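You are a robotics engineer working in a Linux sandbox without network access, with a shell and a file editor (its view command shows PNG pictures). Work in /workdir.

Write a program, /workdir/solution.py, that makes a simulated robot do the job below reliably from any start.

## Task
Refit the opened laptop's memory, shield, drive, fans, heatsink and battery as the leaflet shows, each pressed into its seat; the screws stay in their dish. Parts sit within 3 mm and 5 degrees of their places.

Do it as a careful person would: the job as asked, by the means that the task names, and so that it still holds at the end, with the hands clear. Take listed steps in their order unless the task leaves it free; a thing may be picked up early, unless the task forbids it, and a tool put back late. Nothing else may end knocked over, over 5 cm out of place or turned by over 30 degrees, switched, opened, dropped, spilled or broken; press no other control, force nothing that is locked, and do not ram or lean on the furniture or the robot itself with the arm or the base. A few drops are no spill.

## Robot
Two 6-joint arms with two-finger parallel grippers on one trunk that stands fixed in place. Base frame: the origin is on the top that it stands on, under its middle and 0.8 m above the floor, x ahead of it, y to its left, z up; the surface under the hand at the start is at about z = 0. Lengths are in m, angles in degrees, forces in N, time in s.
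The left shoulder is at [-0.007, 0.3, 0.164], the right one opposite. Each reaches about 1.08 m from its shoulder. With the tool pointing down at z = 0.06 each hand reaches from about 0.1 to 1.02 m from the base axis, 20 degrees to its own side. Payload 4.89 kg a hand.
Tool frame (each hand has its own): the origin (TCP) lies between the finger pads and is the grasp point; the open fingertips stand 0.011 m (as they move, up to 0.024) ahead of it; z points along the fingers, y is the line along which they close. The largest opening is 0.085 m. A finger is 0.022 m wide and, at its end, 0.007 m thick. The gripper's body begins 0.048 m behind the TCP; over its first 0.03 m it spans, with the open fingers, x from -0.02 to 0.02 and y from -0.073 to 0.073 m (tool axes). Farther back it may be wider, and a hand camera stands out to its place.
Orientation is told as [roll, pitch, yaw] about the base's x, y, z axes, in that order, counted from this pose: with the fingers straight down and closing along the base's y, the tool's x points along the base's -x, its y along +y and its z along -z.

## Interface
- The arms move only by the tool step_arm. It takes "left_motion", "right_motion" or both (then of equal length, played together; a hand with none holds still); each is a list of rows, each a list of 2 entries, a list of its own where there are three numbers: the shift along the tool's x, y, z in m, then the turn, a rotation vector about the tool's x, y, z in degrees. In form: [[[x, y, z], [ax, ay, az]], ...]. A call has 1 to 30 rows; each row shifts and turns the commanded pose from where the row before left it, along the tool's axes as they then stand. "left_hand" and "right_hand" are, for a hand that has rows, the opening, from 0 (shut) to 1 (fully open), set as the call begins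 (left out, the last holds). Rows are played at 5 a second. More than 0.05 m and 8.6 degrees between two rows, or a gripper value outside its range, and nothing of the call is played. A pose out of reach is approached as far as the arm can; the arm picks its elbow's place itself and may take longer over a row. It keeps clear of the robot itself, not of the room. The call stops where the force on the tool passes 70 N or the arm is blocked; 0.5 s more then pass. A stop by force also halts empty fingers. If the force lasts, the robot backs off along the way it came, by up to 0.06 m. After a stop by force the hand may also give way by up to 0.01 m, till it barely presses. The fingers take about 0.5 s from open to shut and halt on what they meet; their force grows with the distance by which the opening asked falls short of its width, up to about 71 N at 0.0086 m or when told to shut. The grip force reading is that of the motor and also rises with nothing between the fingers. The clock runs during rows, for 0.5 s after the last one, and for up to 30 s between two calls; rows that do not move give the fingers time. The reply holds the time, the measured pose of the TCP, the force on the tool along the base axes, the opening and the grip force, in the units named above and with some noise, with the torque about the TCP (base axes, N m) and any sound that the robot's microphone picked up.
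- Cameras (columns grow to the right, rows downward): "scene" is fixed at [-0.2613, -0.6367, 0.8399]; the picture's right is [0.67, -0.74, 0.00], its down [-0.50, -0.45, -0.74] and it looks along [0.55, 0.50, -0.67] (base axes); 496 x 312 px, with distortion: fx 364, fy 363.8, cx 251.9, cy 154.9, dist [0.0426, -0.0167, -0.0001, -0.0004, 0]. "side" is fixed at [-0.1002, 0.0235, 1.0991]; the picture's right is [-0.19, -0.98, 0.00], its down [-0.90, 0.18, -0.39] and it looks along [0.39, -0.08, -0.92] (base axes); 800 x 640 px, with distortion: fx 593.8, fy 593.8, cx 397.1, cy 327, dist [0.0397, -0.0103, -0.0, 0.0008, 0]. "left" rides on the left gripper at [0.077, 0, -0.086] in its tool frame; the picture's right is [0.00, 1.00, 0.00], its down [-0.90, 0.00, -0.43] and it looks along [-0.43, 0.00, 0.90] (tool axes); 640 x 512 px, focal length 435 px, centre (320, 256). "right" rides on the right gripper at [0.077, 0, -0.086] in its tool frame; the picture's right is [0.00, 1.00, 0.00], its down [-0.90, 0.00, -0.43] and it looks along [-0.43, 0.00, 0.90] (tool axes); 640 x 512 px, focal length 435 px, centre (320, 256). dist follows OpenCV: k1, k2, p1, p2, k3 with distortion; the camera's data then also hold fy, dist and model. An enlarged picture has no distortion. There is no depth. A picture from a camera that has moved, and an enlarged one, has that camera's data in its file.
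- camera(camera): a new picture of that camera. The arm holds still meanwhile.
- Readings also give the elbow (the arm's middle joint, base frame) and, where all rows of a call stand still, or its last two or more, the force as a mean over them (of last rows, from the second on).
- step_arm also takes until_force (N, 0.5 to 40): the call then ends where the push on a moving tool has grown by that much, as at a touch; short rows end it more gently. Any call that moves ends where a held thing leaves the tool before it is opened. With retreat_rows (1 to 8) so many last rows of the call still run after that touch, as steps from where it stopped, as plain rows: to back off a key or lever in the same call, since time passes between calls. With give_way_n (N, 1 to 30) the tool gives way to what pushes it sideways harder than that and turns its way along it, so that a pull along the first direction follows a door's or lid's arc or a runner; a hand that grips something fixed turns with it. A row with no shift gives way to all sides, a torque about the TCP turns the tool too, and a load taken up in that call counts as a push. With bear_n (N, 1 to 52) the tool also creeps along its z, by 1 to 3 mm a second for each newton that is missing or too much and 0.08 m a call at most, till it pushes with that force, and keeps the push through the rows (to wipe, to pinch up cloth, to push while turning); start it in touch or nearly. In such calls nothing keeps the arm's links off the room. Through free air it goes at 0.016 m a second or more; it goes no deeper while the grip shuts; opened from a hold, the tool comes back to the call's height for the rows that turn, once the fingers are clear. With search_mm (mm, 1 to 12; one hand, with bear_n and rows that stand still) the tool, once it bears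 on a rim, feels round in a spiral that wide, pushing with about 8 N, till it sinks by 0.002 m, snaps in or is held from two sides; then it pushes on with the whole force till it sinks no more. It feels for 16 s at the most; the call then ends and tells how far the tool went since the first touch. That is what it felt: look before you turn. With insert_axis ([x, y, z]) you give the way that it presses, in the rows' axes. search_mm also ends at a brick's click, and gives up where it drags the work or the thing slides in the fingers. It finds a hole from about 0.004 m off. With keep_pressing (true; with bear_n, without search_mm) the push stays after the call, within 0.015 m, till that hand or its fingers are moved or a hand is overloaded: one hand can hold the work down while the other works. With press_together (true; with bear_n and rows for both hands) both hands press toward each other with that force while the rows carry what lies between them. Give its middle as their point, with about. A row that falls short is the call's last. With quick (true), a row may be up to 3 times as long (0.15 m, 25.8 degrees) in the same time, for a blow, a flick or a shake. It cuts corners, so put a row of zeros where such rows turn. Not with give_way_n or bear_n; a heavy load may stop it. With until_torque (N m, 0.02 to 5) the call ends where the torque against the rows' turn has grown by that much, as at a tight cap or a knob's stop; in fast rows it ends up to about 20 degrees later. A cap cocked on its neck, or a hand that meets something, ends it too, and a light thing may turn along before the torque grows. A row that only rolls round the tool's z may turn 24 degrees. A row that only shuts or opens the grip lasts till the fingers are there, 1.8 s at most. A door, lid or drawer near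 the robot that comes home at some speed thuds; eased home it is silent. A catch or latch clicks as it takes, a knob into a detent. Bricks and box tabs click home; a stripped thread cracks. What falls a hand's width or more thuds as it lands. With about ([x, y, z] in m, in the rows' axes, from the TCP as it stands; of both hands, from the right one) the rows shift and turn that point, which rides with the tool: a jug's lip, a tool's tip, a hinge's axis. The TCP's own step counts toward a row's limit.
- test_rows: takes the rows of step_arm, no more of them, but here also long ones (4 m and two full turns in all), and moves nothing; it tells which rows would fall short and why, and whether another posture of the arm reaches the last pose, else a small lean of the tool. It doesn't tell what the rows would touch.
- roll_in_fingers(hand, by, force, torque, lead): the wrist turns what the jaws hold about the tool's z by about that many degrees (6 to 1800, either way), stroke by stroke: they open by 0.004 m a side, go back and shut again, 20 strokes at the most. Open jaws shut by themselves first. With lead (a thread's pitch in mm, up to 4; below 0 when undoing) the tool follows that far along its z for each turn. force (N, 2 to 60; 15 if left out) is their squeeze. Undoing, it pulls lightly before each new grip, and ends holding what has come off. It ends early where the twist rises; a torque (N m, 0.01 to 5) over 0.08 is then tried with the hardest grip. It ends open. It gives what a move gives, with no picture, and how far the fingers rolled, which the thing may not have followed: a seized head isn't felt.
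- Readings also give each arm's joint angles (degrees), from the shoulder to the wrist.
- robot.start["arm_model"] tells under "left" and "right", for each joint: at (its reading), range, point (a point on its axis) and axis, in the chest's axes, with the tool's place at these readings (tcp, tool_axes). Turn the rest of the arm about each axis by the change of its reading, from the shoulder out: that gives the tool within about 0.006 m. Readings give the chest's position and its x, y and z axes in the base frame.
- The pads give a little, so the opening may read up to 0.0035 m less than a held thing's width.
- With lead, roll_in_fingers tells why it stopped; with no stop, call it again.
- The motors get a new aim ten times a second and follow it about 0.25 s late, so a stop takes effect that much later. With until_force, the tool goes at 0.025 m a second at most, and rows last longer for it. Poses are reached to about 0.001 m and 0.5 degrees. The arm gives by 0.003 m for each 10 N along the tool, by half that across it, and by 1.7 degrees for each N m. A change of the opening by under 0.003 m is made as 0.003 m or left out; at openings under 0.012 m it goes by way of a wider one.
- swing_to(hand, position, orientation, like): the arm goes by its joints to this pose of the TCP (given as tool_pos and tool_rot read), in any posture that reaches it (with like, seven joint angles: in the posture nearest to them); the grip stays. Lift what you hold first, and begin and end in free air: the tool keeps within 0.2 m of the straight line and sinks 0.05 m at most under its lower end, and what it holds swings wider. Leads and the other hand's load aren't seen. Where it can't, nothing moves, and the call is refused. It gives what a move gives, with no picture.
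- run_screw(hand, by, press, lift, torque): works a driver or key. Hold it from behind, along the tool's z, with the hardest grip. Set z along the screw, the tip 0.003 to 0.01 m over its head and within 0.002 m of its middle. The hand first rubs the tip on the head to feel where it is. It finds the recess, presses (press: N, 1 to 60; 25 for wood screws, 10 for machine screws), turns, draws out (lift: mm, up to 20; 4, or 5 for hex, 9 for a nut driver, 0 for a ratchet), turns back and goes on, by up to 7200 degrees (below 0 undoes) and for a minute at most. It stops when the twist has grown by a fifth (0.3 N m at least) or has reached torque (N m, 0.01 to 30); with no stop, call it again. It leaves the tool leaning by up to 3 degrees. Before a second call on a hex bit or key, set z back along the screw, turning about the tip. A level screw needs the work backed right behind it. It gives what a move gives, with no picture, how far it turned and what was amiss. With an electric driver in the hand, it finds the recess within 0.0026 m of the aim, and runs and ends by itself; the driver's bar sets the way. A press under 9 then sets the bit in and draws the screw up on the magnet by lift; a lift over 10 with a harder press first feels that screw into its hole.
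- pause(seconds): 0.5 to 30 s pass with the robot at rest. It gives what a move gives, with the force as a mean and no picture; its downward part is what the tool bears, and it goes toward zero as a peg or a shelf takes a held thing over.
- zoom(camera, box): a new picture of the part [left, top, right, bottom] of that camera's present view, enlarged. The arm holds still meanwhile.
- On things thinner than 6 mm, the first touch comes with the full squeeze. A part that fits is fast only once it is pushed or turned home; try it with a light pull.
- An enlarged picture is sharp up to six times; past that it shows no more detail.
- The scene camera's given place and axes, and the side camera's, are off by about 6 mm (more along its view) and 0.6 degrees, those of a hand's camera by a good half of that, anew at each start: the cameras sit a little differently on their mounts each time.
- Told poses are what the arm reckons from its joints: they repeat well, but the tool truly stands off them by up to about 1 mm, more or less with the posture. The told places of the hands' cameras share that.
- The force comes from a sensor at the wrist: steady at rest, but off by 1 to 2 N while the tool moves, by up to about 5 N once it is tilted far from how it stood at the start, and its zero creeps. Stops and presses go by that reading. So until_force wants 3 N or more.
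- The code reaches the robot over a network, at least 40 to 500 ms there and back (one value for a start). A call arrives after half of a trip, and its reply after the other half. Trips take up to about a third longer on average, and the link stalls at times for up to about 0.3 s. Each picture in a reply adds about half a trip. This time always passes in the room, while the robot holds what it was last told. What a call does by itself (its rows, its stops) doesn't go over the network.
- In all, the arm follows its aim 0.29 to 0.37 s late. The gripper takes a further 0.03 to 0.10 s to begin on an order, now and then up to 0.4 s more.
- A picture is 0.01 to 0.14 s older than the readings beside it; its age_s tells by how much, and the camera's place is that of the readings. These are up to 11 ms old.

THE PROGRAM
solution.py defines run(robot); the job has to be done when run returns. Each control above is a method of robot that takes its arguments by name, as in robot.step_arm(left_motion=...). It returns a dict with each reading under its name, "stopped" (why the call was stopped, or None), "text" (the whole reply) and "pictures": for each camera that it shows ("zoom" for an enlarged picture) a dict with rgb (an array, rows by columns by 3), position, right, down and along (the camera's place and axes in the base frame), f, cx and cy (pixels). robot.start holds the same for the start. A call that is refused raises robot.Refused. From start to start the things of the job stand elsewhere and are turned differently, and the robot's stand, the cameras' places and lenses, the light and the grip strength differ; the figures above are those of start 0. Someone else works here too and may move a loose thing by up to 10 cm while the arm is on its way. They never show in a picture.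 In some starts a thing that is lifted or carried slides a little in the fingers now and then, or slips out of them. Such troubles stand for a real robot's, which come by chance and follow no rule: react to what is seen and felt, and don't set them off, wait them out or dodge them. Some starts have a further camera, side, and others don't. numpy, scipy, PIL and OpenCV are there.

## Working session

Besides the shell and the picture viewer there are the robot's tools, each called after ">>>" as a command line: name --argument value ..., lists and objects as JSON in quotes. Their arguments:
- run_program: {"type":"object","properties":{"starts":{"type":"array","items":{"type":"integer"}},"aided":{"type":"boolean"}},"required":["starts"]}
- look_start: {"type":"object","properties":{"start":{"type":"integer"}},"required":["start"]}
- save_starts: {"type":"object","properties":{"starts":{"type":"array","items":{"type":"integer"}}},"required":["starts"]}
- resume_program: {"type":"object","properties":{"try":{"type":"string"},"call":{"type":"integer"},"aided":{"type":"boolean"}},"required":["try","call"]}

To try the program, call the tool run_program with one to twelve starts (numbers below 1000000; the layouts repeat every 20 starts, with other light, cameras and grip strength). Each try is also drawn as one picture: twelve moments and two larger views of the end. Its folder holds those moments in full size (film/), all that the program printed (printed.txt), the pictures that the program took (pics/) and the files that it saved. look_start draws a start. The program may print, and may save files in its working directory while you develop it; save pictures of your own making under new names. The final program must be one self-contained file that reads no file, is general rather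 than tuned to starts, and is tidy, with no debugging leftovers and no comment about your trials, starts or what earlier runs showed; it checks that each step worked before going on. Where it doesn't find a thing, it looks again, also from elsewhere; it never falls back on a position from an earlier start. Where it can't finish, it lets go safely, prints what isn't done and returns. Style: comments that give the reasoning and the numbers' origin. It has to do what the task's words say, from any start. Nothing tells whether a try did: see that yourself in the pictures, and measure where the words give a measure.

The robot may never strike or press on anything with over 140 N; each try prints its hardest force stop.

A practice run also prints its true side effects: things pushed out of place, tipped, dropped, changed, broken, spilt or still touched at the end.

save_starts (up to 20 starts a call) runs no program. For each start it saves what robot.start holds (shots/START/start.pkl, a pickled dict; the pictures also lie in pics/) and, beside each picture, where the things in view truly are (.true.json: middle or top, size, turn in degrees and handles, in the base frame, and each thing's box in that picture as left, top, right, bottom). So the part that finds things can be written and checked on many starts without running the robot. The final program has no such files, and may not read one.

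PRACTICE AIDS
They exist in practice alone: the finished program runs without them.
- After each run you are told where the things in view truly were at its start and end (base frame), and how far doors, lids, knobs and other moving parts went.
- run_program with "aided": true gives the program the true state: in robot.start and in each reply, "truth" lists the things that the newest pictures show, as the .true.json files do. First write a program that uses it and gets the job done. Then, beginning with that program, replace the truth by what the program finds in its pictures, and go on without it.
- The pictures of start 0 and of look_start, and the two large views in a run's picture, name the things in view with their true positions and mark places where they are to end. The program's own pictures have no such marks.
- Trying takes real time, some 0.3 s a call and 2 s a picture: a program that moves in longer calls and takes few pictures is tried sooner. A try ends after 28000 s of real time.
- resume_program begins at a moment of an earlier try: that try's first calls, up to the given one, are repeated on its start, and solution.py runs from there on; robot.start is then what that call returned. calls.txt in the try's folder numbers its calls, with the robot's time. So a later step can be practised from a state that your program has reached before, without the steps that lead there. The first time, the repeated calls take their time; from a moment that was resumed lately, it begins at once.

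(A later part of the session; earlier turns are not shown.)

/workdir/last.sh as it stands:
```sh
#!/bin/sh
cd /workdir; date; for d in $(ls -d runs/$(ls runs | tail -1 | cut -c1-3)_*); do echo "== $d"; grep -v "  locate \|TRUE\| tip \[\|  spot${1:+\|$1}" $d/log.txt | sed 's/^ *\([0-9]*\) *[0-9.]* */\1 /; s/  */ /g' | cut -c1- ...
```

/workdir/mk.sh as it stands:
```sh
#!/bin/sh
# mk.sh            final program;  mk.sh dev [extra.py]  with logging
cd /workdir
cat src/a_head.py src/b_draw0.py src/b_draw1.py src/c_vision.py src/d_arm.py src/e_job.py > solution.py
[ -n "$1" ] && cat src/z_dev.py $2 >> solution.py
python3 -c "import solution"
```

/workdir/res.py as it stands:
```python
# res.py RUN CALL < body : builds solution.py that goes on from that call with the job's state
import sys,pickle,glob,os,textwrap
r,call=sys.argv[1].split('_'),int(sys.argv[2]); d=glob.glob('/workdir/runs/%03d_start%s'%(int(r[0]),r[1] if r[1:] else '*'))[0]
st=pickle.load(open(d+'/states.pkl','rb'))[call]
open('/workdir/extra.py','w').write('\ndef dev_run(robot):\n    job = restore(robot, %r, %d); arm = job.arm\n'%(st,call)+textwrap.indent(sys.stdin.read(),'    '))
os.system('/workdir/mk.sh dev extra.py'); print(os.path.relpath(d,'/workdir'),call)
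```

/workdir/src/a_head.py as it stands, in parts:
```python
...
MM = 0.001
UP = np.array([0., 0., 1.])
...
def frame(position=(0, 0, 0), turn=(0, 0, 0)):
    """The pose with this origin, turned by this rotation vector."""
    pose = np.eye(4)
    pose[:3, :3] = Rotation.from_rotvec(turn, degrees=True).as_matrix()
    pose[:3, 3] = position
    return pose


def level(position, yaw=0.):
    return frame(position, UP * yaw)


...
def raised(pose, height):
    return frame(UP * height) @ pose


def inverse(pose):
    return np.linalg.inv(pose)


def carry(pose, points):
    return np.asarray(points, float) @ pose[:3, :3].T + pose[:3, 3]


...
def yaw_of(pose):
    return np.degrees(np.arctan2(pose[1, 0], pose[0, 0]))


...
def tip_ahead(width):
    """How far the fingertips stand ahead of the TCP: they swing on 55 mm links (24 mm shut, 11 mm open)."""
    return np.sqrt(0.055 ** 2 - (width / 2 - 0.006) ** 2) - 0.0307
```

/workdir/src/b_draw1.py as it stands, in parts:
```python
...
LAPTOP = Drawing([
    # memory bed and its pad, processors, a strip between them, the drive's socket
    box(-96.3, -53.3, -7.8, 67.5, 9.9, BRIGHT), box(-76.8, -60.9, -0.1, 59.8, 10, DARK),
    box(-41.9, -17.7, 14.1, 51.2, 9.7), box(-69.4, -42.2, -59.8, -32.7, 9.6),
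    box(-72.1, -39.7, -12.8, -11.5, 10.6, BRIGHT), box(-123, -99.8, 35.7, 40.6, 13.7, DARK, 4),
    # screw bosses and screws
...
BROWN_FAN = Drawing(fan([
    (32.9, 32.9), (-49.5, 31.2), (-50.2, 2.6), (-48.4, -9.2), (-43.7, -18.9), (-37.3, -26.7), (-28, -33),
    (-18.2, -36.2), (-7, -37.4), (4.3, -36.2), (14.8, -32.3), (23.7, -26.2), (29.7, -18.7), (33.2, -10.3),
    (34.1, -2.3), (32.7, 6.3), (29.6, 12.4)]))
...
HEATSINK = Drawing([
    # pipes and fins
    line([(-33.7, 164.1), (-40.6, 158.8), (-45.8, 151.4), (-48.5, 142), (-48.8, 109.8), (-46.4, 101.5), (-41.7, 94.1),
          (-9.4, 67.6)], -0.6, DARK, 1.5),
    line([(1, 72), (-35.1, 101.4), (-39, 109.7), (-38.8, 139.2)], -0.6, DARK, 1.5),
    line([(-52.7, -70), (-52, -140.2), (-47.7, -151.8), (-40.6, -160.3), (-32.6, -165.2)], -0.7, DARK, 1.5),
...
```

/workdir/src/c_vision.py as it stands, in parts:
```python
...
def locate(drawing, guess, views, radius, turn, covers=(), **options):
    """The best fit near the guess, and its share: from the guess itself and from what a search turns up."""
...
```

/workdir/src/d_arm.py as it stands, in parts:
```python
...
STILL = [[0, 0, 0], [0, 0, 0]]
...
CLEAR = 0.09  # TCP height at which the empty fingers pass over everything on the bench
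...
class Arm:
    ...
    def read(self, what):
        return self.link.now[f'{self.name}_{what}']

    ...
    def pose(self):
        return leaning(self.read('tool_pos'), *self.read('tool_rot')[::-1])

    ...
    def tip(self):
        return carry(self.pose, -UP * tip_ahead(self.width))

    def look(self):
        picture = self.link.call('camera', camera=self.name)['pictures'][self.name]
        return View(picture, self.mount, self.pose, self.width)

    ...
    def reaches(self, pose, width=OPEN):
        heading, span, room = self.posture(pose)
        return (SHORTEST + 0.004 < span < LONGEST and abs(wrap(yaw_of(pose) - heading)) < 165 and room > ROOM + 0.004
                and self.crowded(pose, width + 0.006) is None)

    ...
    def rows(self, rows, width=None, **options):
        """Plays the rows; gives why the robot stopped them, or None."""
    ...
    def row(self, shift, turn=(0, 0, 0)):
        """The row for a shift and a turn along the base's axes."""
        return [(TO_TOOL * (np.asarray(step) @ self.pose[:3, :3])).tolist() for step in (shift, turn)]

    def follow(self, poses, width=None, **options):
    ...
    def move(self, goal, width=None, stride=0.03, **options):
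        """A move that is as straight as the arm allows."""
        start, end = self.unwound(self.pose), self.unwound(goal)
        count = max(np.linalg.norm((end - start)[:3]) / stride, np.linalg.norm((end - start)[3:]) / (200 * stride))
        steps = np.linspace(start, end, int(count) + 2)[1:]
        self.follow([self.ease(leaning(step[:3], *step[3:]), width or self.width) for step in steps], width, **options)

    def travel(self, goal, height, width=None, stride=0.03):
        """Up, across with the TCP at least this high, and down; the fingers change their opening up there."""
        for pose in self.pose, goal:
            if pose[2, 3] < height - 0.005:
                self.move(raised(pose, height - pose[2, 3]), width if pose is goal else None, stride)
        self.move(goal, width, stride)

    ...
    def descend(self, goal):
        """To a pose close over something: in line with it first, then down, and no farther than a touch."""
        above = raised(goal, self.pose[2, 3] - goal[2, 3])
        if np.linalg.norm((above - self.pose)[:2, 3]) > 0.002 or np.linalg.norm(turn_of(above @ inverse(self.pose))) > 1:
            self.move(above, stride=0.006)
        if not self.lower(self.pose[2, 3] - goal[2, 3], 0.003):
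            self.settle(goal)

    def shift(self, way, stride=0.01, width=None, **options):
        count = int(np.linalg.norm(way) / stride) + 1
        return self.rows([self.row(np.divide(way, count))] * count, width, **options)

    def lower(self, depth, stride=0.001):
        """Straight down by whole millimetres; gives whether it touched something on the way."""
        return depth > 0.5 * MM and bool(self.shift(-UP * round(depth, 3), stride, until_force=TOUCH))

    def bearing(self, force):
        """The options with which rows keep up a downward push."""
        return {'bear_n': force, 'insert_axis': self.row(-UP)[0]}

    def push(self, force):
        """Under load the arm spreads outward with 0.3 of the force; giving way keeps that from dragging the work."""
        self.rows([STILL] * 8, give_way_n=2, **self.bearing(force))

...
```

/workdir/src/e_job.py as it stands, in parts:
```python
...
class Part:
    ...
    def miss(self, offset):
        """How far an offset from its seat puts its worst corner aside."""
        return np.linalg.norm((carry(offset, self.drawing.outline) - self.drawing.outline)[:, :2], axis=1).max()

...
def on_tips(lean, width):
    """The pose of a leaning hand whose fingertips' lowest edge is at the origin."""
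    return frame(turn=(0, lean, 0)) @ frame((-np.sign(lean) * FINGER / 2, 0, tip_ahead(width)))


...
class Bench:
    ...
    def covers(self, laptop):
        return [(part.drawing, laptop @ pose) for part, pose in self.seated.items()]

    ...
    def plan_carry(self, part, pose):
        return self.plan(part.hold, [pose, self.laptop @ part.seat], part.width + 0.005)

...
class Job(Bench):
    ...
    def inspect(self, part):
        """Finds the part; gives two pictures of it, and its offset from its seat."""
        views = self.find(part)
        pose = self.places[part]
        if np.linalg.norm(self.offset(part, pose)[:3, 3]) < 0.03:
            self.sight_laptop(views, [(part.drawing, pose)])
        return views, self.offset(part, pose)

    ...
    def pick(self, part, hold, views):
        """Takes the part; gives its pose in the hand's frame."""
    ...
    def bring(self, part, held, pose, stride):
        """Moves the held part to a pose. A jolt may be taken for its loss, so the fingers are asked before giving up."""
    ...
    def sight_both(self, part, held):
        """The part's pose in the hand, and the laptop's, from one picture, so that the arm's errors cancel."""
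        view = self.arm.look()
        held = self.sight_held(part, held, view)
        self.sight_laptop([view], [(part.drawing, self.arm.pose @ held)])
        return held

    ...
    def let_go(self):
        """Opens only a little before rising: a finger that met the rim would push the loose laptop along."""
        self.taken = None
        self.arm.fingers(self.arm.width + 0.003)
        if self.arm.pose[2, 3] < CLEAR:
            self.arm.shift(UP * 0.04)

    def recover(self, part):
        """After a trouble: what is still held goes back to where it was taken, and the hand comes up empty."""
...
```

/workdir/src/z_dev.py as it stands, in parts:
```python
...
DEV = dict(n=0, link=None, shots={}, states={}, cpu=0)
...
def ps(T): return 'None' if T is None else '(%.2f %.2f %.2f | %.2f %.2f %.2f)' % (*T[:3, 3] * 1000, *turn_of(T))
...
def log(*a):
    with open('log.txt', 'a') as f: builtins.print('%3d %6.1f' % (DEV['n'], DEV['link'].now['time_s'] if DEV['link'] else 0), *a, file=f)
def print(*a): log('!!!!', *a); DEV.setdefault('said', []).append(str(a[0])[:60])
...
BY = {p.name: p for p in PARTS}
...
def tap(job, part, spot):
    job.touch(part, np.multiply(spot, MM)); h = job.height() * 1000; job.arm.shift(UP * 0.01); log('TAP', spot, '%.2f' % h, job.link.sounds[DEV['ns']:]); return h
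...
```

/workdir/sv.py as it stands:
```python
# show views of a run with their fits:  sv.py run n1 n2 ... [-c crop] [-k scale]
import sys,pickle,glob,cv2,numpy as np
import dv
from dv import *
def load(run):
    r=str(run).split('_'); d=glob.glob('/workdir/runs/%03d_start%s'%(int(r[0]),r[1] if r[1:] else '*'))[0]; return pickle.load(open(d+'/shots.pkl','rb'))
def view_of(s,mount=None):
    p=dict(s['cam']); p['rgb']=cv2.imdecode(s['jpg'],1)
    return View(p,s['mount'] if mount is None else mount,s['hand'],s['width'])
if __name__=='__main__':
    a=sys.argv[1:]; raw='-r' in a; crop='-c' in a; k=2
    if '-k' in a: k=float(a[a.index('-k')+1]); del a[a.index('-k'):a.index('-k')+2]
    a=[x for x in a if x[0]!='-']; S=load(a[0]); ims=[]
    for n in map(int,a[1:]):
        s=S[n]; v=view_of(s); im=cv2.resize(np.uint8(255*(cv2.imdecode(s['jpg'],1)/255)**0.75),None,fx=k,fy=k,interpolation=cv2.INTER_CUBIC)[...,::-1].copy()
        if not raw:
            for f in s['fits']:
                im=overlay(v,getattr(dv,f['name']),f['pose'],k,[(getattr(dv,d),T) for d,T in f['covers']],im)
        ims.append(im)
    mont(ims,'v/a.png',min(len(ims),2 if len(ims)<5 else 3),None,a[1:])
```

```bash
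cd /workdir && cat >> src/z_dev.py <<'EOF'
def landing2(job, H, y0, shift, tilt, back=None, x0=0, yaw0=0):
    arm = job.arm; views, off = job.inspect(H); _, hold = job.plan_carry(H, job.places[H]); held = job.pick(H, hold, views)
    def entry(t): return level((x0 * MM, y0 * MM, 0), yaw0) @ frame((0, -0.161, 0), (t, 0, 0)) @ frame((0, 0.161, 0))
    E = entry(tilt)
    job.bring(H, held, raised(job.laptop @ H.seat @ E, 0.03), 0.02)
    held = job.sight_both(H, held)
    for height, slack, tries in (0.012, 0.002, 1), (0.005, 0.0009, 5):
        for attempt in range(tries):
            goal = raised(job.laptop @ H.seat @ E, H.release + height) @ inverse(held)
            if attempt > 1: arm.move(raised(goal, 0.004) @ level((0, 0, 0), 2 * (-1) ** attempt))
            arm.descend(goal); held = job.sight_both(H, held)
            offset = inverse(E) @ job.offset(H, arm.pose @ held)
            if H.miss(offset) < slack + 0.0001 * attempt: break
    def note(w): log('LAND', w, ps(job.offset(H, arm.pose @ held)), arm.read('contact_force'), ''.join(x[0] for x in job.link.sounds[DEV['ns']:])); DEV['ns'] = len(job.link.sounds)
    note('aligned %s' % ((y0, shift, tilt, back, x0, yaw0),))
    arm.lower(offset[2, 3] - H.release); arm.rows([STILL] * 2); note('down')
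    S = job.laptop @ H.seat
    arm.rows([arm.row(S[:3, 1] * shift * MM)] + [STILL] * 3); note('shifted')
    back = tilt if back is None else back
    P = carry(S, (0, -0.161, 0)); start = arm.pose
    arm.follow([frame(P, -S[:3, 0] * back * k / 3) @ frame(-P) @ start for k in (1, 2, 3)]); arm.rows([STILL] * 2); note('level')
    held = job.sight_both(H, held); note('seen')
    job.places[H] = arm.pose @ held; job.let_go()
    tap(job, H, (18, 160, 0.3))
EOF
python3 res.py 64_6 485 <<'EOF'
H = BY['heatsink']
for a in [(-0.5, 1.5, 1.5), (-0.5, 1.5, 1.5), (-0.5, 2.2, 1.5), (-0.5, 2.2, 1.5), (-0.5, 1.1, 1.5, 2), (-0.5, 1.5, 1.5, 2)]:
    try: landing2(job, H, *a)
    except Trouble as t: print(t); job.recover(H)
job.inspect(H)
EOF
```

```text
runs/064_start6 485
```

>>> resume_program --try "runs/064_start6" --call 485

```text
start 6: the program ran to its end; ended at 1439 s after 249 calls; force stops 0; side effects: none; picture: runs/066_start6/film.png
truly, at the start (base frame, m): memory module middle [0.235, 0.12, 0.016], turned -90.0 degrees; memory shield middle [0.17, 0.12, 0.013], turned -90.0 degrees; teal ssd middle [0.203, 0.025, 0.016], turned 0.0 degrees; brown cooling fan middle [0.191, 0.317, 0.018], turned -90.0 degrees; black cooling fan middle [0.195, 0.227, 0.018], turned -90.0 degrees; heatsink middle [0.342, 0.181, 0.016], turned -90.0 degrees; laptop battery middle [0.548, -0.434, 0.003], turned 95.0 degrees; red antenna lead middle [0.362, -0.503, 0.045], turned to 150.0 degrees (shut 0.0, open 150.0); keyboard ribbon cable middle [0.338, -0.314, 0.009], turned to -0.0 degrees (shut 0.0, open 50.0); sensor ribbon cable middle [0.327, -0.35, 0.01], turned to -0.0 degrees (shut 0.0, open 50.0); usb board ribbon cable middle [0.331, -0.38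, 0.009], turned to -0.0 degrees (shut 0.0, open 50.0); backlight ribbon cable middle [0.326, -0.339, 0.01], turned to -0.0 degrees (shut 0.0, open 50.0); keyboard connector latch middle [0.314, -0.314, 0.012], turned to -0.0 degrees (shut 0.0, open 90.0); touchpad ribbon cable middle [0.338, -0.276, 0.009], turned to -0.0 degrees (shut 0.0, open 50.0); bit magnetiser middle [0.435, -0.021, 0.01], turned -90.0 degrees; laptop lid middle [0.299, -0.3, 0.003], turned to -0.0 degrees (shut 0.0, open 135.0)
truly, at the end (base frame, m): memory shield middle [0.224, -0.268, 0.012], turned -90.0 degrees; teal ssd middle [0.189, -0.302, 0.012], turned -90.0 degrees; brown cooling fan middle [0.272, -0.181, 0.011], turned -90.0 degrees; black cooling fan middle [0.274, -0.406, 0.011], turned -92.0 degrees; heatsink middle [0.262, -0.299, 0.014], turned -90.0 degrees; laptop battery middle [0.548, -0.434, 0.003], turned 95.0 degrees; opened laptop middle [0.298, -0.299, 0.012], turned -90.0 degrees; blue precision screwdriver middle [0.152, -0.287, 0.011], turned 1.0 degrees; keyboard connector latch middle [0.314, -0.313, 0.012], turned to -0.0 degrees (shut 0.0, open 90.0); backlight connector latch middle [0.315, -0.338, 0.012], turned to -0.0 degrees (shut 0.0, open 90.0); laptop lid middle [0.299, -0.299, 0.003], turned to -0.0 degrees (shut 0.0, open 135.0); sensor connector latch middle [0.315, -0.349, 0.012], turned to -0.0 degrees (shut 0.0, open 90.0); touchpad connector latch middle [0.314, -0.275, 0.012], turned to -0.0 degrees (shut 0.0, open 90.0); backlight ribbon cable middle [0.326, -0.338, 0.01], turned to -0.0 degrees (shut 0.0, open 50.0); usb board connector latch middle [0.314, -0.378, 0.012], turned to -0.0 degrees (shut 0.0, open 90.0); sensor ribbon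 cable middle [0.327, -0.349, 0.01], turned to -0.0 degrees (shut 0.0, open 50.0)
truly, parts that move: red antenna lead turns from 0 (shut) to 150 (open) degrees: 150 at the start, 150 to 150 on the way, 150 at the end; keyboard ribbon cable turns from 0 (shut) to 50 (open) degrees: -0 at the start, -0 to -0 on the way, -0 at the end; sensor ribbon cable turns from 0 (shut) to 50 (open) degrees: -0 at the start, -0 to -0 on the way, -0 at the end; usb board ribbon cable turns from 0 (shut) to 50 (open) degrees: -0 at the start, -0 to -0 on the way, 0 at the end; backlight ribbon cable turns from 0 (shut) to 50 (open) degrees: -0 at the start, -0 to -0 on the way, -0 at the end; keyboard connector latch turns from 0 (shut) to 90 (open) degrees: -0 at the start, -0 to -0 on the way, -0 at the end; touchpad ribbon cable turns from 0 (shut) to 50 (open) degrees: -0 at the start, -0 to -0 on the way, 0 at the end; laptop lid turns from 0 (shut) to 135 (open) degrees: -0 at the start, -0 to -0 on the way, -0 at the end
real 637 s; 1 troubles; ssssspspspspspspsppssp 5 seated
```

```bash
cd /workdir && ./last.sh " offset"
```

```text
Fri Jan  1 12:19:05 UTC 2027
== runs/066_start6
489 INSPECT heatsink left (0.04 -0.44 2.43 | 0.70 0.19 -0.19)
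489 >> pick heatsink
507 LAND aligned (-0.5, 1.5, 1.5, None, 0, 0) (-0.06 -0.91 11.62 | 1.60 0.24 -0.09) [-0.1, 0.6, -0.3] 
509 LAND down (-0.16 -1.14 9.37 | 1.50 0.24 -0.09) [-0.4, 0.9, 1.5] 
510 LAND shifted (0.15 0.36 9.47 | 1.50 0.24 -0.09) [-0.7, -0.8, -0.3] p
512 LAND level (-0.82 0.33 5.97 | 0.20 0.04 -0.19) [-0.4, -2.8, 0.7] s
513 LAND seen (-0.51 0.26 6.08 | 0.09 0.12 -0.13) [-0.4, -2.8, 0.7] 
525 TAP (18, 160, 0.3) 18.21 []
530 INSPECT heatsink left (0.01 -0.47 2.47 | 0.65 0.41 -0.26)
530 >> pick heatsink
550 LAND aligned (-0.5, 1.5, 1.5, None, 0, 0) (0.00 -0.69 11.74 | 1.49 -0.08 -0.08) [-0.1, 1.4, -0.6] p
552 LAND down (0.30 -0.89 9.74 | 1.49 -0.08 -0.08) [0.3, 1.0, 0.7] s
553 LAND shifted (-0.23 0.58 9.22 | 1.39 0.02 -0.08) [-0.8, -0.9, -0.6] 
555 LAND level (-0.25 0.41 6.65 | 0.59 -0.18 -0.08) [-0.3, -1.6, 1.2] 
556 LAND seen (-0.35 0.31 6.88 | 0.66 -0.32 -0.04) [-0.3, -1.6, 1.2] 
563 !!!! the heatsink is not under the fingers
570 INSPECT heatsink left (0.16 -0.48 2.50 | 0.62 0.68 -0.28)
570 >> pick heatsink
591 LAND aligned (-0.5, 2.2, 1.5, None, 0, 0) (-0.35 -0.43 10.21 | 1.22 0.15 0.19) [-0.3, -0.2, 0.0] 
593 LAND down (-0.12 -0.93 8.79 | 1.22 0.05 0.19) [-0.4, 0.7, 1.2] 
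594 LAND shifted (-0.49 0.56 8.47 | 1.12 0.15 0.09) [-2.3, -5.3, -0.1] 
596 LAND level (-0.27 0.62 5.79 | -0.18 -0.06 -0.01) [-1.1, -3.6, 1.2] 
597 LAND seen (-0.39 0.33 5.82 | -0.28 0.07 -0.02) [-1.1, -3.6, 1.2] 
605 TAP (18, 160, 0.3) 18.23 []
610 INSPECT heatsink left (-0.17 -0.65 2.45 | 0.68 0.31 -0.16)
610 >> pick heatsink
629 LAND aligned (-0.5, 2.2, 1.5, None, 0, 0) (-0.09 -0.36 11.01 | 1.26 0.14 0.07) [0.8, 0.3, 0.3] ps
631 LAND down (0.08 -0.90 8.91 | 1.36 0.34 -0.03) [0.2, 0.6, 0.8] 
632 LAND shifted (-0.54 0.02 9.08 | 1.26 0.44 -0.23) [-1.5, -4.8, 0.3] 
634 LAND level (-0.06 0.30 5.91 | 0.16 0.33 -0.13) [-1.3, -3.7, 1.4] 
635 LAND seen (-0.50 -0.27 5.76 | 0.06 0.57 -0.08) [-1.3, -3.7, 1.4] 
644 TAP (18, 160, 0.3) 18.03 []
649 INSPECT heatsink left (-0.22 -0.71 2.45 | 0.69 0.27 -0.09)
649 >> pick heatsink
673 LAND aligned (-0.5, 1.1, 1.5, 2, 0, 0) (0.09 -0.31 12.01 | 1.67 -0.26 -0.21) [0.3, 0.8, -0.2] pp
675 LAND down (0.08 -0.70 5.91 | 1.67 -0.26 -0.21) [0.6, 0.0, 0.8] 
676 LAND shifted (-0.11 1.00 6.01 | 1.67 -0.26 -0.21) [1.0, 0.3, 1.3] 
678 LAND level (-0.02 0.40 2.98 | -0.13 -0.37 -0.30) [-0.4, -0.9, 3.9] 
679 LAND seen (-0.09 0.29 2.89 | 0.30 -0.38 -0.36) [-0.4, -0.9, 3.9] 
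688 TAP (18, 160, 0.3) 18.19 []
693 INSPECT heatsink left (0.05 -0.62 2.16 | 0.56 0.34 -0.43)
693 >> pick heatsink
711 LAND aligned (-0.5, 1.5, 1.5, 2, 0, 0) (-0.06 -0.90 11.38 | 1.89 -0.25 0.06) [0.4, 0.6, 0.4] 
713 LAND down (-0.23 -0.49 6.38 | 2.19 -0.04 0.06) [0.2, -0.6, -0.1] ss
714 LAND shifted (-0.28 -0.24 6.98 | 1.99 -0.05 -0.04) [-0.2, -2.1, -0.1] p
716 LAND level (0.27 -0.43 3.43 | 0.49 -0.05 -0.14) [-2.4, -4.1, 1.6] 
717 LAND seen (0.07 -0.12 3.68 | 0.64 0.12 -0.13) [-2.4, -4.1, 1.6] 
729 TAP (18, 160, 0.3) 18.49 []
734 INSPECT heatsink left (-0.00 -0.50 2.44 | 0.68 0.27 -0.32)
```

```bash
cd /workdir && cat >> src/z_dev.py <<'EOF'
def shove(job, part, spot, forces, ways=(), yaw=0, roll=0):
    arm = job.arm; P = job.places[part]; place = level(carry(P, np.multiply(spot, MM)), yaw_of(P))
    hold = level((0, 0, 0), yaw) @ frame(turn=(roll, 0, 0)) @ frame((0, np.sign(roll) * 0.007, tip_ahead(0)))
    arm.travel(raised(place @ hold, 0.02), CLEAR, 0); arm.descend(raised(place @ hold, 0.005)); arm.lower(0.014); t0 = arm.tip
    out = ['t%.2f' % (t0[2] * 1000)]
    def note(w=''):
        d = (arm.tip - t0) * 1000; F, T = np.array(arm.read('contact_force')), np.array(arm.read('torque')); T = T - np.cross(arm.tip - arm.pose[:3, 3], F)
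        out.append('%s %.1f,%.1f z%.2f F%.0f,%.0f,%.0f @%.0f,%.0f %s' % (w, d[0], d[1], arm.tip[2] * 1000, *F, -T[1] / F[2] * 1000, T[0] / F[2] * 1000, ''.join(x[0] for x in job.link.sounds[DEV['ns']:]))); DEV['ns'] = len(job.link.sounds)
    for f in forces: arm.push(f); note()
    for w in ways:
        arm.rows([arm.row(np.multiply((*w, 0), MM))] + [STILL] * 3, **arm.bearing(forces[-1])); note('%d%d' % w)
    for f in (forces[-1] / 2, 8, 2): arm.push(f)
    note(); arm.shift(UP * 0.02, 0.005); log('SHOVE', spot, roll, ' |'.join(out))
EOF
python3 res.py 64_6 485 <<'EOF'
H = BY['heatsink']
shove(job, H, (-22, 159, 0.3), (6, 12, 25, 52))
job.inspect(H)
shove(job, H, (45, 160, 0.3), (6, 12, 25, 52))
job.inspect(H)
shove(job, H, (18, 158, 0.3), (6, 12, 25, 52), [(0,-1)]*6)
job.inspect(H)
tap(job, H, (18, 160, 0.3))
EOF
```

```text
runs/064_start6 485
```

>>> resume_program --try "runs/064_start6" --call 485

```text
start 6: the program ran to its end; ended at 1134 s after 66 calls; force stops 0; side effects: none; picture: runs/067_start6/film.png
truly, at the start (base frame, m): memory module middle [0.235, 0.12, 0.016], turned -90.0 degrees; memory shield middle [0.17, 0.12, 0.013], turned -90.0 degrees; teal ssd middle [0.203, 0.025, 0.016], turned 0.0 degrees; brown cooling fan middle [0.191, 0.317, 0.018], turned -90.0 degrees; black cooling fan middle [0.195, 0.227, 0.018], turned -90.0 degrees; heatsink middle [0.342, 0.181, 0.016], turned -90.0 degrees; laptop battery middle [0.548, -0.434, 0.003], turned 95.0 degrees; red antenna lead middle [0.362, -0.503, 0.045], turned to 150.0 degrees (shut 0.0, open 150.0); keyboard ribbon cable middle [0.338, -0.314, 0.009], turned to -0.0 degrees (shut 0.0, open 50.0); sensor ribbon cable middle [0.327, -0.35, 0.01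], turned to -0.0 degrees (shut 0.0, open 50.0); usb board ribbon cable middle [0.331, -0.38, 0.009], turned to -0.0 degrees (shut 0.0, open 50.0); backlight ribbon cable middle [0.326, -0.339, 0.01], turned to -0.0 degrees (shut 0.0, open 50.0); keyboard connector latch middle [0.314, -0.314, 0.012], turned to -0.0 degrees (shut 0.0, open 90.0); touchpad ribbon cable middle [0.338, -0.276, 0.009], turned to -0.0 degrees (shut 0.0, open 50.0); bit magnetiser middle [0.435, -0.021, 0.01], turned -90.0 degrees; laptop lid middle [0.299, -0.3, 0.003], turned to -0.0 degrees (shut 0.0, open 135.0)
truly, at the end (base frame, m): memory shield middle [0.224, -0.268, 0.012], turned -90.0 degrees; teal ssd middle [0.189, -0.303, 0.012], turned -90.0 degrees; brown cooling fan middle [0.271, -0.182, 0.011], turned -90.0 degrees; black cooling fan middle [0.274, -0.407, 0.011], turned -90.0 degrees; heatsink middle [0.258, -0.299, 0.014], turned -91.0 degrees; laptop battery middle [0.548, -0.434, 0.003], turned 95.0 degrees; left fan wheel middle [0.283, -0.179, 0.011], turned to -0.1 degrees (shut 0.0, open 360.0); white antenna lead middle [0.271, -0.103, 0.005], turned to 0.0 degrees (shut 0.0, open 150.0); audio board connector latch middle [0.314, -0.218, 0.012], turned to -0.0 degrees (shut 0.0, open 90.0); audio board ribbon cable middle [0.325, -0.216, 0.01], turned to -0.0 degrees (shut 0.0, open 50.0); red screwdriver middle [0.33, -0.062, 0.007], turned 98.0 degrees; touchpad connector latch middle [0.314, -0.275, 0.012], turned to -0.0 degrees (shut 0.0, open 90.0); touchpad ribbon cable middle [0.338, -0.276, 0.009], turned to 0.0 degrees (shut 0.0, open 50.0); opened laptop middle [0.298, -0.299, 0.012], turned -90.0 degrees; laptop lid middle [0.299, -0.299, 0.003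], turned to -0.0 degrees (shut 0.0, open 135.0); keyboard connector latch middle [0.315, -0.313, 0.012], turned to -0.0 degrees (shut 0.0, open 90.0)
truly, parts that move: red antenna lead turns from 0 (shut) to 150 (open) degrees: 150 at the start, 150 to 150 on the way, 150 at the end; keyboard ribbon cable turns from 0 (shut) to 50 (open) degrees: -0 at the start, -0 to -0 on the way, -0 at the end; sensor ribbon cable turns from 0 (shut) to 50 (open) degrees: -0 at the start, -0 to -0 on the way, -0 at the end; usb board ribbon cable turns from 0 (shut) to 50 (open) degrees: -0 at the start, -0 to -0 on the way, -0 at the end; backlight ribbon cable turns from 0 (shut) to 50 (open) degrees: -0 at the start, -0 to -0 on the way, -0 at the end; keyboard connector latch turns from 0 (shut) to 90 (open) degrees: -0 at the start, -0 to -0 on the way, -0 at the end; touchpad ribbon cable turns from 0 (shut) to 50 (open) degrees: -0 at the start, -0 to -0 on the way, 0 at the end; laptop lid turns from 0 (shut) to 135 (open) degrees: -0 at the start, -0 to -0 on the way, -0 at the end
real 265 s; 0 troubles; ssssspspspspsp 5 seated
```

```bash
cd /workdir && W=700 ./last.sh " offset"
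```

```text
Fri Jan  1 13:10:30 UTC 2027
== runs/067_start6
499 SHOVE (-22, 159, 0.3) 0 t18.13 | 0.1,0.1 z17.23 F-0,2,5 @1,-37 | -0.1,-0.2 z15.83 F-0,1,12 @-0,-15 | -0.0,-0.3 z15.63 F0,1,24 @2,-6 | -0.1,-0.4 z15.33 F0,0,51 @0,-2 | -0.6,1.1 z16.73 F-0,0,2 @14,-40 
504 INSPECT heatsink left (-0.13 -0.69 2.25 | 0.59 0.41 -0.28)
516 SHOVE (45, 160, 0.3) 0 t18.03 | 0.1,0.0 z17.53 F-1,2,5 @7,-48 | 0.0,0.0 z16.83 F-2,2,12 @3,-21 | 0.3,-2.0 z15.53 F-1,1,26 @5,-8 | 0.3,-3.7 z15.14 F-2,1,52 @1,-4 | -0.6,-3.9 z15.43 F0,1,2 @7,-104 
521 INSPECT heatsink left (-2.41 0.07 3.21 | -0.47 -0.61 -0.98)
540 SHOVE (18, 158, 0.3) 0 t17.23 | -0.1,-0.4 z16.43 F-0,1,6 @-3,-28 | 0.6,-3.2 z14.93 F-2,-8,8 @36,-16 | 0.8,-3.4 z14.63 F-1,1,25 @-1,-2 | 0.7,-3.5 z14.53 F1,1,51 @-2,-1 |0-1 0.7,-3.5 z14.53 F0,4,52 @-2,-1 |0-1 0.7,-3.5 z14.43 F-0,6,53 @-0,-1 |0-1 0.8,-3.5 z14.63 F0,9,51 @1,-1 |0-1 0.8,-3.6 z14.53 F-1,12,52 @2,-2 |0-1 0.8,-3.5 z14.63 F-1,16,52 @2,-2 |0-1 0.8,-3.5 z14.63 F-2,19,53 @1,-2 | 0.5,-3.6 z15.03 F-0,-0,4 @9,-8 
545 INSPECT heatsink left (-3.27 0.36 2.45 | -0.21 -2.29 -1.30)
551 TAP (18, 160, 0.3) 16.89 []
```

```bash
cd /workdir && python3 res.py 64_6 485 <<'EOF'
H = BY['heatsink']; B = BY['brown fan']; K = BY['black fan']
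P = job.places[H]; place = level(carry(P, np.multiply((18, 165, 0.3), MM)), yaw_of(P))
hold = level((0, 0, 0), -80) @ on_tips(14, 0)
log('reach', arm.reaches(place @ hold, 0))
arm.travel(raised(place @ hold, 0.02), CLEAR, 0); arm.descend(raised(place @ hold, 0.005)); arm.lower(0.014)
for f in (0, 8, 20, 50, 20, 6, 0):
    if f: arm.push(f)
    elif DEV.get('again'): arm.shift(UP * 0.006, 0.002)
    DEV['again'] = 1
    v = arm.look(); L = locate(LAPTOP, job.laptop, [v], 0.004, 1, job.covers(job.laptop) + [(HEATSINK, P)], play=(0.0007, 0.15), whole=0.08)[0]
    h = locate(HEATSINK, P, [v], 0.006, 2, play=(0.004, 2), whole=0.1); b = locate(BROWN_FAN, L @ B.seat, [v], 0.003, 2, play=(0.001, 3), whole=0.1)
    log('LOAD', f, v.n, '%.2f' % (job.height() * 1000), arm.read('contact_force'), 'H', ps(inverse(L @ H.seat) @ h[0]), '%.2f' % h[1], 'fan', ps(inverse(L @ B.seat) @ b[0]), job.link.sounds[DEV['ns']:]); DEV['ns'] = len(job.link.sounds)
arm.shift(UP * 0.03)
job.inspect(H)
EOF
```

```text
runs/064_start6 485
```

>>> resume_program --try "runs/064_start6" --call 485

```text
start 6: the program ran to its end; ended at 1043 s after 27 calls; force stops 0; side effects: none; picture: runs/068_start6/film.png
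truly, at the start (base frame, m): memory module middle [0.235, 0.12, 0.016], turned -90.0 degrees; memory shield middle [0.17, 0.12, 0.013], turned -90.0 degrees; teal ssd middle [0.203, 0.025, 0.016], turned 0.0 degrees; brown cooling fan middle [0.191, 0.317, 0.018], turned -90.0 degrees; black cooling fan middle [0.195, 0.227, 0.018], turned -90.0 degrees; heatsink middle [0.342, 0.181, 0.016], turned -90.0 degrees; laptop battery middle [0.548, -0.434, 0.003], turned 95.0 degrees; red antenna lead middle [0.362, -0.503, 0.045], turned to 150.0 degrees (shut 0.0, open 150.0); keyboard ribbon cable middle [0.338, -0.314, 0.009], turned to -0.0 degrees (shut 0.0, open 50.0); sensor ribbon cable middle [0.327, -0.35, 0.01], turned to -0.0 degrees (shut 0.0, open 50.0); usb board ribbon cable middle [0.331, -0.38, 0.009], turned to -0.0 degrees (shut 0.0, open 50.0); backlight ribbon cable middle [0.326, -0.339, 0.01], turned to -0.0 degrees (shut 0.0, open 50.0); keyboard connector latch middle [0.314, -0.314, 0.012], turned to -0.0 degrees (shut 0.0, open 90.0); touchpad ribbon cable middle [0.338, -0.276, 0.009], turned to -0.0 degrees (shut 0.0, open 50.0); bit magnetiser middle [0.435, -0.021, 0.01], turned -90.0 degrees; laptop lid middle [0.299, -0.3, 0.003], turned to -0.0 degrees (shut 0.0, open 135.0)
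truly, at the end (base frame, m): memory shield middle [0.224, -0.269, 0.012], turned -90.0 degrees; teal ssd middle [0.189, -0.303, 0.012], turned -90.0 degrees; brown cooling fan middle [0.271, -0.182, 0.011], turned -90.0 degrees; black cooling fan middle [0.274, -0.408, 0.011], turned -90.0 degrees; heatsink middle [0.262, -0.301, 0.015], turned -90.0 degrees; laptop battery middle [0.548, -0.434, 0.003], turned 95.0 degrees; opened laptop middle [0.298, -0.3, 0.012], turned -90.0 degrees; keyboard connector latch middle [0.315, -0.314, 0.012], turned to -0.0 degrees (shut 0.0, open 90.0); blue precision screwdriver middle [0.152, -0.287, 0.011], turned 1.0 degrees; backlight connector latch middle [0.315, -0.339, 0.012], turned to -0.0 degrees (shut 0.0, open 90.0); laptop lid middle [0.299, -0.3, 0.003], turned to -0.0 degrees (shut 0.0, open 135.0); sensor connector latch middle [0.315, -0.35, 0.012], turned to -0.0 degrees (shut 0.0, open 90.0); touchpad connector latch middle [0.314, -0.276, 0.012], turned to -0.0 degrees (shut 0.0, open 90.0); backlight ribbon cable middle [0.326, -0.339, 0.01], turned to -0.0 degrees (shut 0.0, open 50.0); usb board connector latch middle [0.314, -0.379, 0.012], turned to -0.0 degrees (shut 0.0, open 90.0); sensor ribbon cable middle [0.327, -0.35, 0.01], turned to -0.0 degrees (shut 0.0, open 50.0)
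truly, parts that move: red antenna lead turns from 0 (shut) to 150 (open) degrees: 150 at the start, 150 to 150 on the way, 150 at the end; keyboard ribbon cable turns from 0 (shut) to 50 (open) degrees: -0 at the start, -0 to -0 on the way, 0 at the end; sensor ribbon cable turns from 0 (shut) to 50 (open) degrees: -0 at the start, -0 to -0 on the way, -0 at the end; usb board ribbon cable turns from 0 (shut) to 50 (open) degrees: -0 at the start, -0 to -0 on the way, -0 at the end; backlight ribbon cable turns from 0 (shut) to 50 (open) degrees: -0 at the start, -0 to -0 on the way, -0 at the end; keyboard connector latch turns from 0 (shut) to 90 (open) degrees: -0 at the start, -0 to -0 on the way, -0 at the end; touchpad ribbon cable turns from 0 (shut) to 50 (open) degrees: -0 at the start, -0 to -0 on the way, 0 at the end; laptop lid turns from 0 (shut) to 135 (open) degrees: -0 at the start, -0 to -0 on the way, -0 at the end
real 81 s; 0 troubles; ssssspspsps 5 seated
```

```bash
cd /workdir && W=700 ./last.sh " offset"
```

```text
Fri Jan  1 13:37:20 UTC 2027
== runs/068_start6
485 reach True
494 LOAD 0 494 18.30 [-0.1, 0.8, 0.6] H (1.34 0.25 2.08 | 0.60 -0.08 0.22) 0.16 fan (-3.43 2.48 0.00 | 0.00 0.00 0.05) []
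496 LOAD 8 496 17.41 [-1.1, 3.0, 7.7] H (2.58 -1.05 2.20 | 0.64 -0.01 0.48) 0.15 fan (-0.35 0.15 -0.00 | 0.00 0.00 -0.00) []
498 LOAD 20 498 16.32 [0.1, 3.6, 20.3] H (-1.38 0.56 3.21 | 0.72 0.55 -1.40) 0.15 fan (0.00 0.00 0.00 | -0.00 0.00 0.00) []
500 LOAD 50 500 16.03 [-1.7, 2.6, 50.1] H (-5.74 0.31 2.41 | 0.61 0.13 -3.03) 0.14 fan (-1.03 0.43 -0.00 | 0.00 0.01 -0.01) []
502 LOAD 20 502 16.37 [-0.1, 0.6, 21.5] H (-1.32 1.30 2.70 | 0.68 0.28 -1.27) 0.14 fan (-0.89 0.37 -0.00 | 0.00 0.01 -0.01) []
504 LOAD 6 504 16.76 [0.1, -1.7, 4.5] H (0.07 1.29 2.34 | 0.64 0.07 -0.63) 0.13 fan (0.00 0.00 0.00 | 0.00 -0.00 -0.00) []
506 LOAD 0 506 20.27 [-0.4, 0.6, -0.6] H (-0.30 1.21 2.16 | 0.61 -0.01 -0.51) 0.14 fan (0.00 0.00 -0.00 | -0.00 -0.00 0.00) []
512 INSPECT heatsink left (-0.40 -0.76 4.04 | 0.05 -0.32 -0.11)
```

```bash
cd /workdir && python3 sv.py 68_6 494 496 498 500 -r -k 1.3
```

```text
(no output)
```

View /workdir/v/a.png

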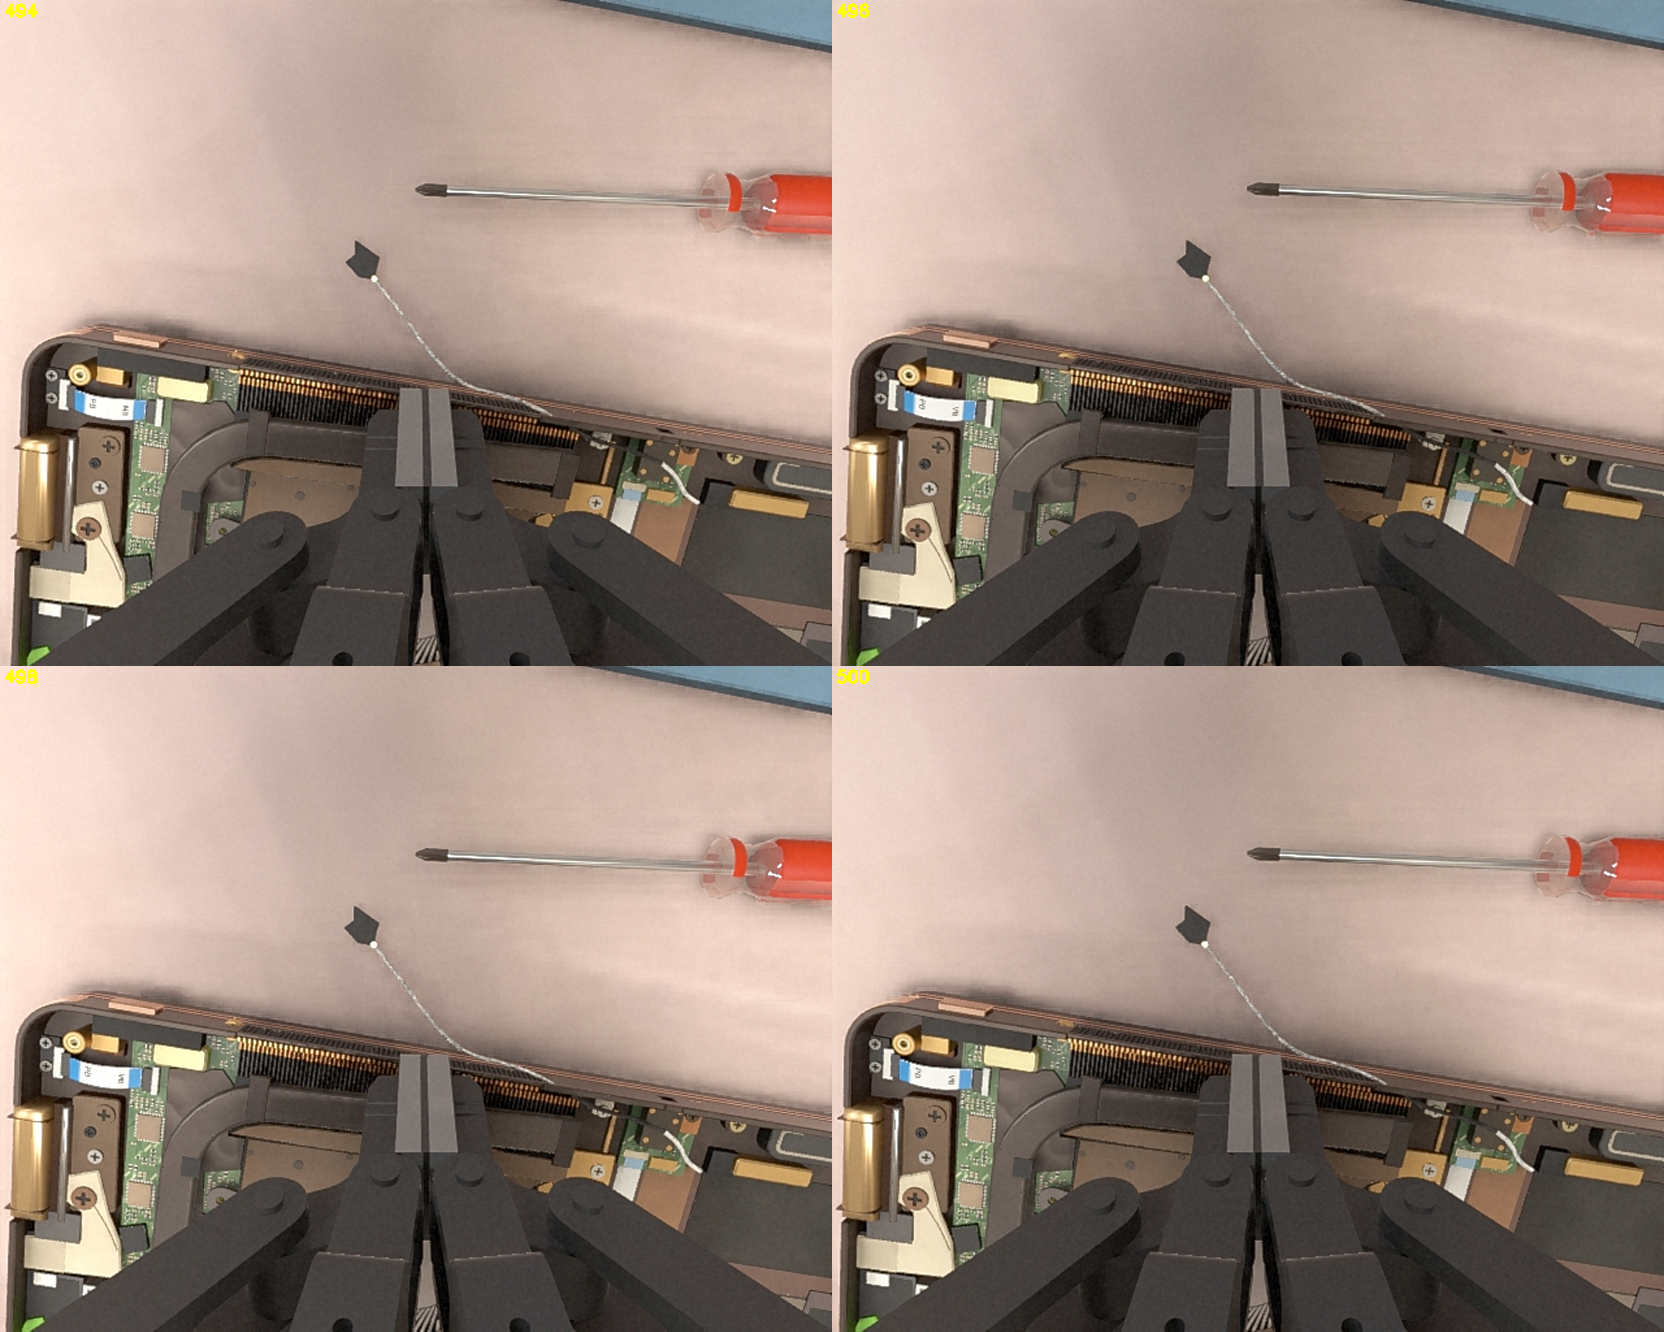

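```bash
cd /workdir && python3 -c "
import sv
S=sv.load('64_6'); seen=set()
for k in sorted(S):
  for t in S[k]['truth'] or []:
    if t['name'] not in seen and ('antenna' in t['name'] or 'wheel' in t['name'] or 'laptop' in t['name'] or 'lead' in t['name']):
        seen.add(t['name']); print(k,{a:b for a,b in t.items() if a!='box'})
print(sorted({t['name'] for k in S for t in S[k]['truth'] or []}))
" | cut -c1-900
python3 - <<'EOF'
import sys; sys.path.insert(0,'/workdir')
import sv,cv2,numpy as np
S=sv.load('68_6'); ims=[]
for n in (494,500):
    im=cv2.imdecode(S[n]['jpg'],1)[255:395,150:520]; ims.append(cv2.resize(np.uint8(255*(im/255)**0.6),None,fx=4.2,fy=4.2,interpolation=cv2.INTER_CUBIC)[...,::-1])
cv2.imwrite('/workdir/v/a.png',np.vstack(ims))
EOF
```

```text
8 {'name': 'laptop battery', 'centre': [0.548, -0.434, 0.003], 'size': [0.284, 0.088, 0.006], 'yaw': 95.0, 'tilt': 0, 'foot_top_z': [0.0, 0.006]}
8 {'name': 'opened laptop', 'centre': [0.298, -0.3, 0.012], 'size': [0.359, 0.253, 0.01], 'yaw': -90.0, 'tilt': 0, 'foot_top_z': [0.007, 0.016]}
8 {'name': 'laptop lid', 'centre': [0.299, -0.3, 0.003], 'handles': [[0.424, -0.3, 0.003]], 'moves': 'turns', 'axis': [0.0, 1.0, 0.0], 'pivot': [0.175, -0.3, 0.006], 'now': -0.0, 'shut_open': [0.0, 135.0]}
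16 {'name': 'laptop parts rest', 'centre': [0.265, 0.175, 0.008], 'size': [0.39, 0.26, 0.015], 'yaw': -90.0, 'tilt': 0, 'foot_top_z': [0.0, 0.015]}
16 {'name': 'right fan wheel', 'centre': [0.203, 0.22, 0.018], 'moves': 'turns', 'axis': [0.0, 0.0, -1.0], 'pivot': [0.203, 0.22, 0.018], 'now': -0.0, 'shut_open': [0.0, 360.0]}
16 {'name': 'left fan wheel', 'centre': [0.203, 0.32, 0.018], 'moves': 'turns', 'axis': [0.0, 0.0, 1.0], 'pivot': [0.203, 0.32, 0.018], 'now': 0.0, 'shut_open': [0.0, 360.0]}
16 {'name': 'white antenna lead', 'centre': [0.271, -0.104, 0.005], 'handles': [[0.267, -0.104, 0.002]], 'moves': 'turns', 'axis': [0.45, 0.89, 0.0], 'pivot': [0.311, -0.122, 0.015], 'now': 0.0, 'shut_open': [0.0, 150.0]}
16 {'name': 'laptop leaflet', 'centre': [0.584, -0.06, 0.133], 'size': [0.42, 0.193, 0.265], 'yaw': -91.0, 'tilt': 0, 'foot_top_z': [0.0, 0.265]}
69 {'name': 'laptop power button', 'centre': [0.202, -0.12, 0.012], 'moves': 'slides', 'axis': [0.0, -1.0, 0.0], 'now': -0.0, 'shut_open': [0.0, 0.001]}
287 {'name': 'red antenna lead', 'centre': [0.362, -0.503, 0.045], 'handles': [[0.372, -0.503, 0.049]], 'moves': 'turns', 'axis': [0.61, 0.79, 0.0], 'pivot': [0.323, -0.476, 0.016], 'now': 150.0, 'shut_open': [0.0, 150.0]}
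['audio board connector latch', 'audio board ribbon cable', 'backlight connector latch', 'backlight ribbon cable', 'bit magnetiser', 'black cooling fan', 'blue precision screwdriver', 'brown cooling fan', 'drive tester', 'heatsink', 'keyboard connector latch', 'keyboard ribbon cable', 'laptop battery', 'laptop leaflet', 'laptop lid', 'laptop parts rest', 'laptop power button', 'left fan wheel', 'memory module', 'memory shield', 'opened laptop', 'red antenna lead', 'red screwdriver', 'right fan wheel', 'sensor connector latch', 'sensor ribbon cable', 'teal ssd', 'test button', 'touchpad connector latch', 'touchpad ribbon cable', 'usb board connector latch', 'usb board ribbon cable', 'white antenna lead']
```

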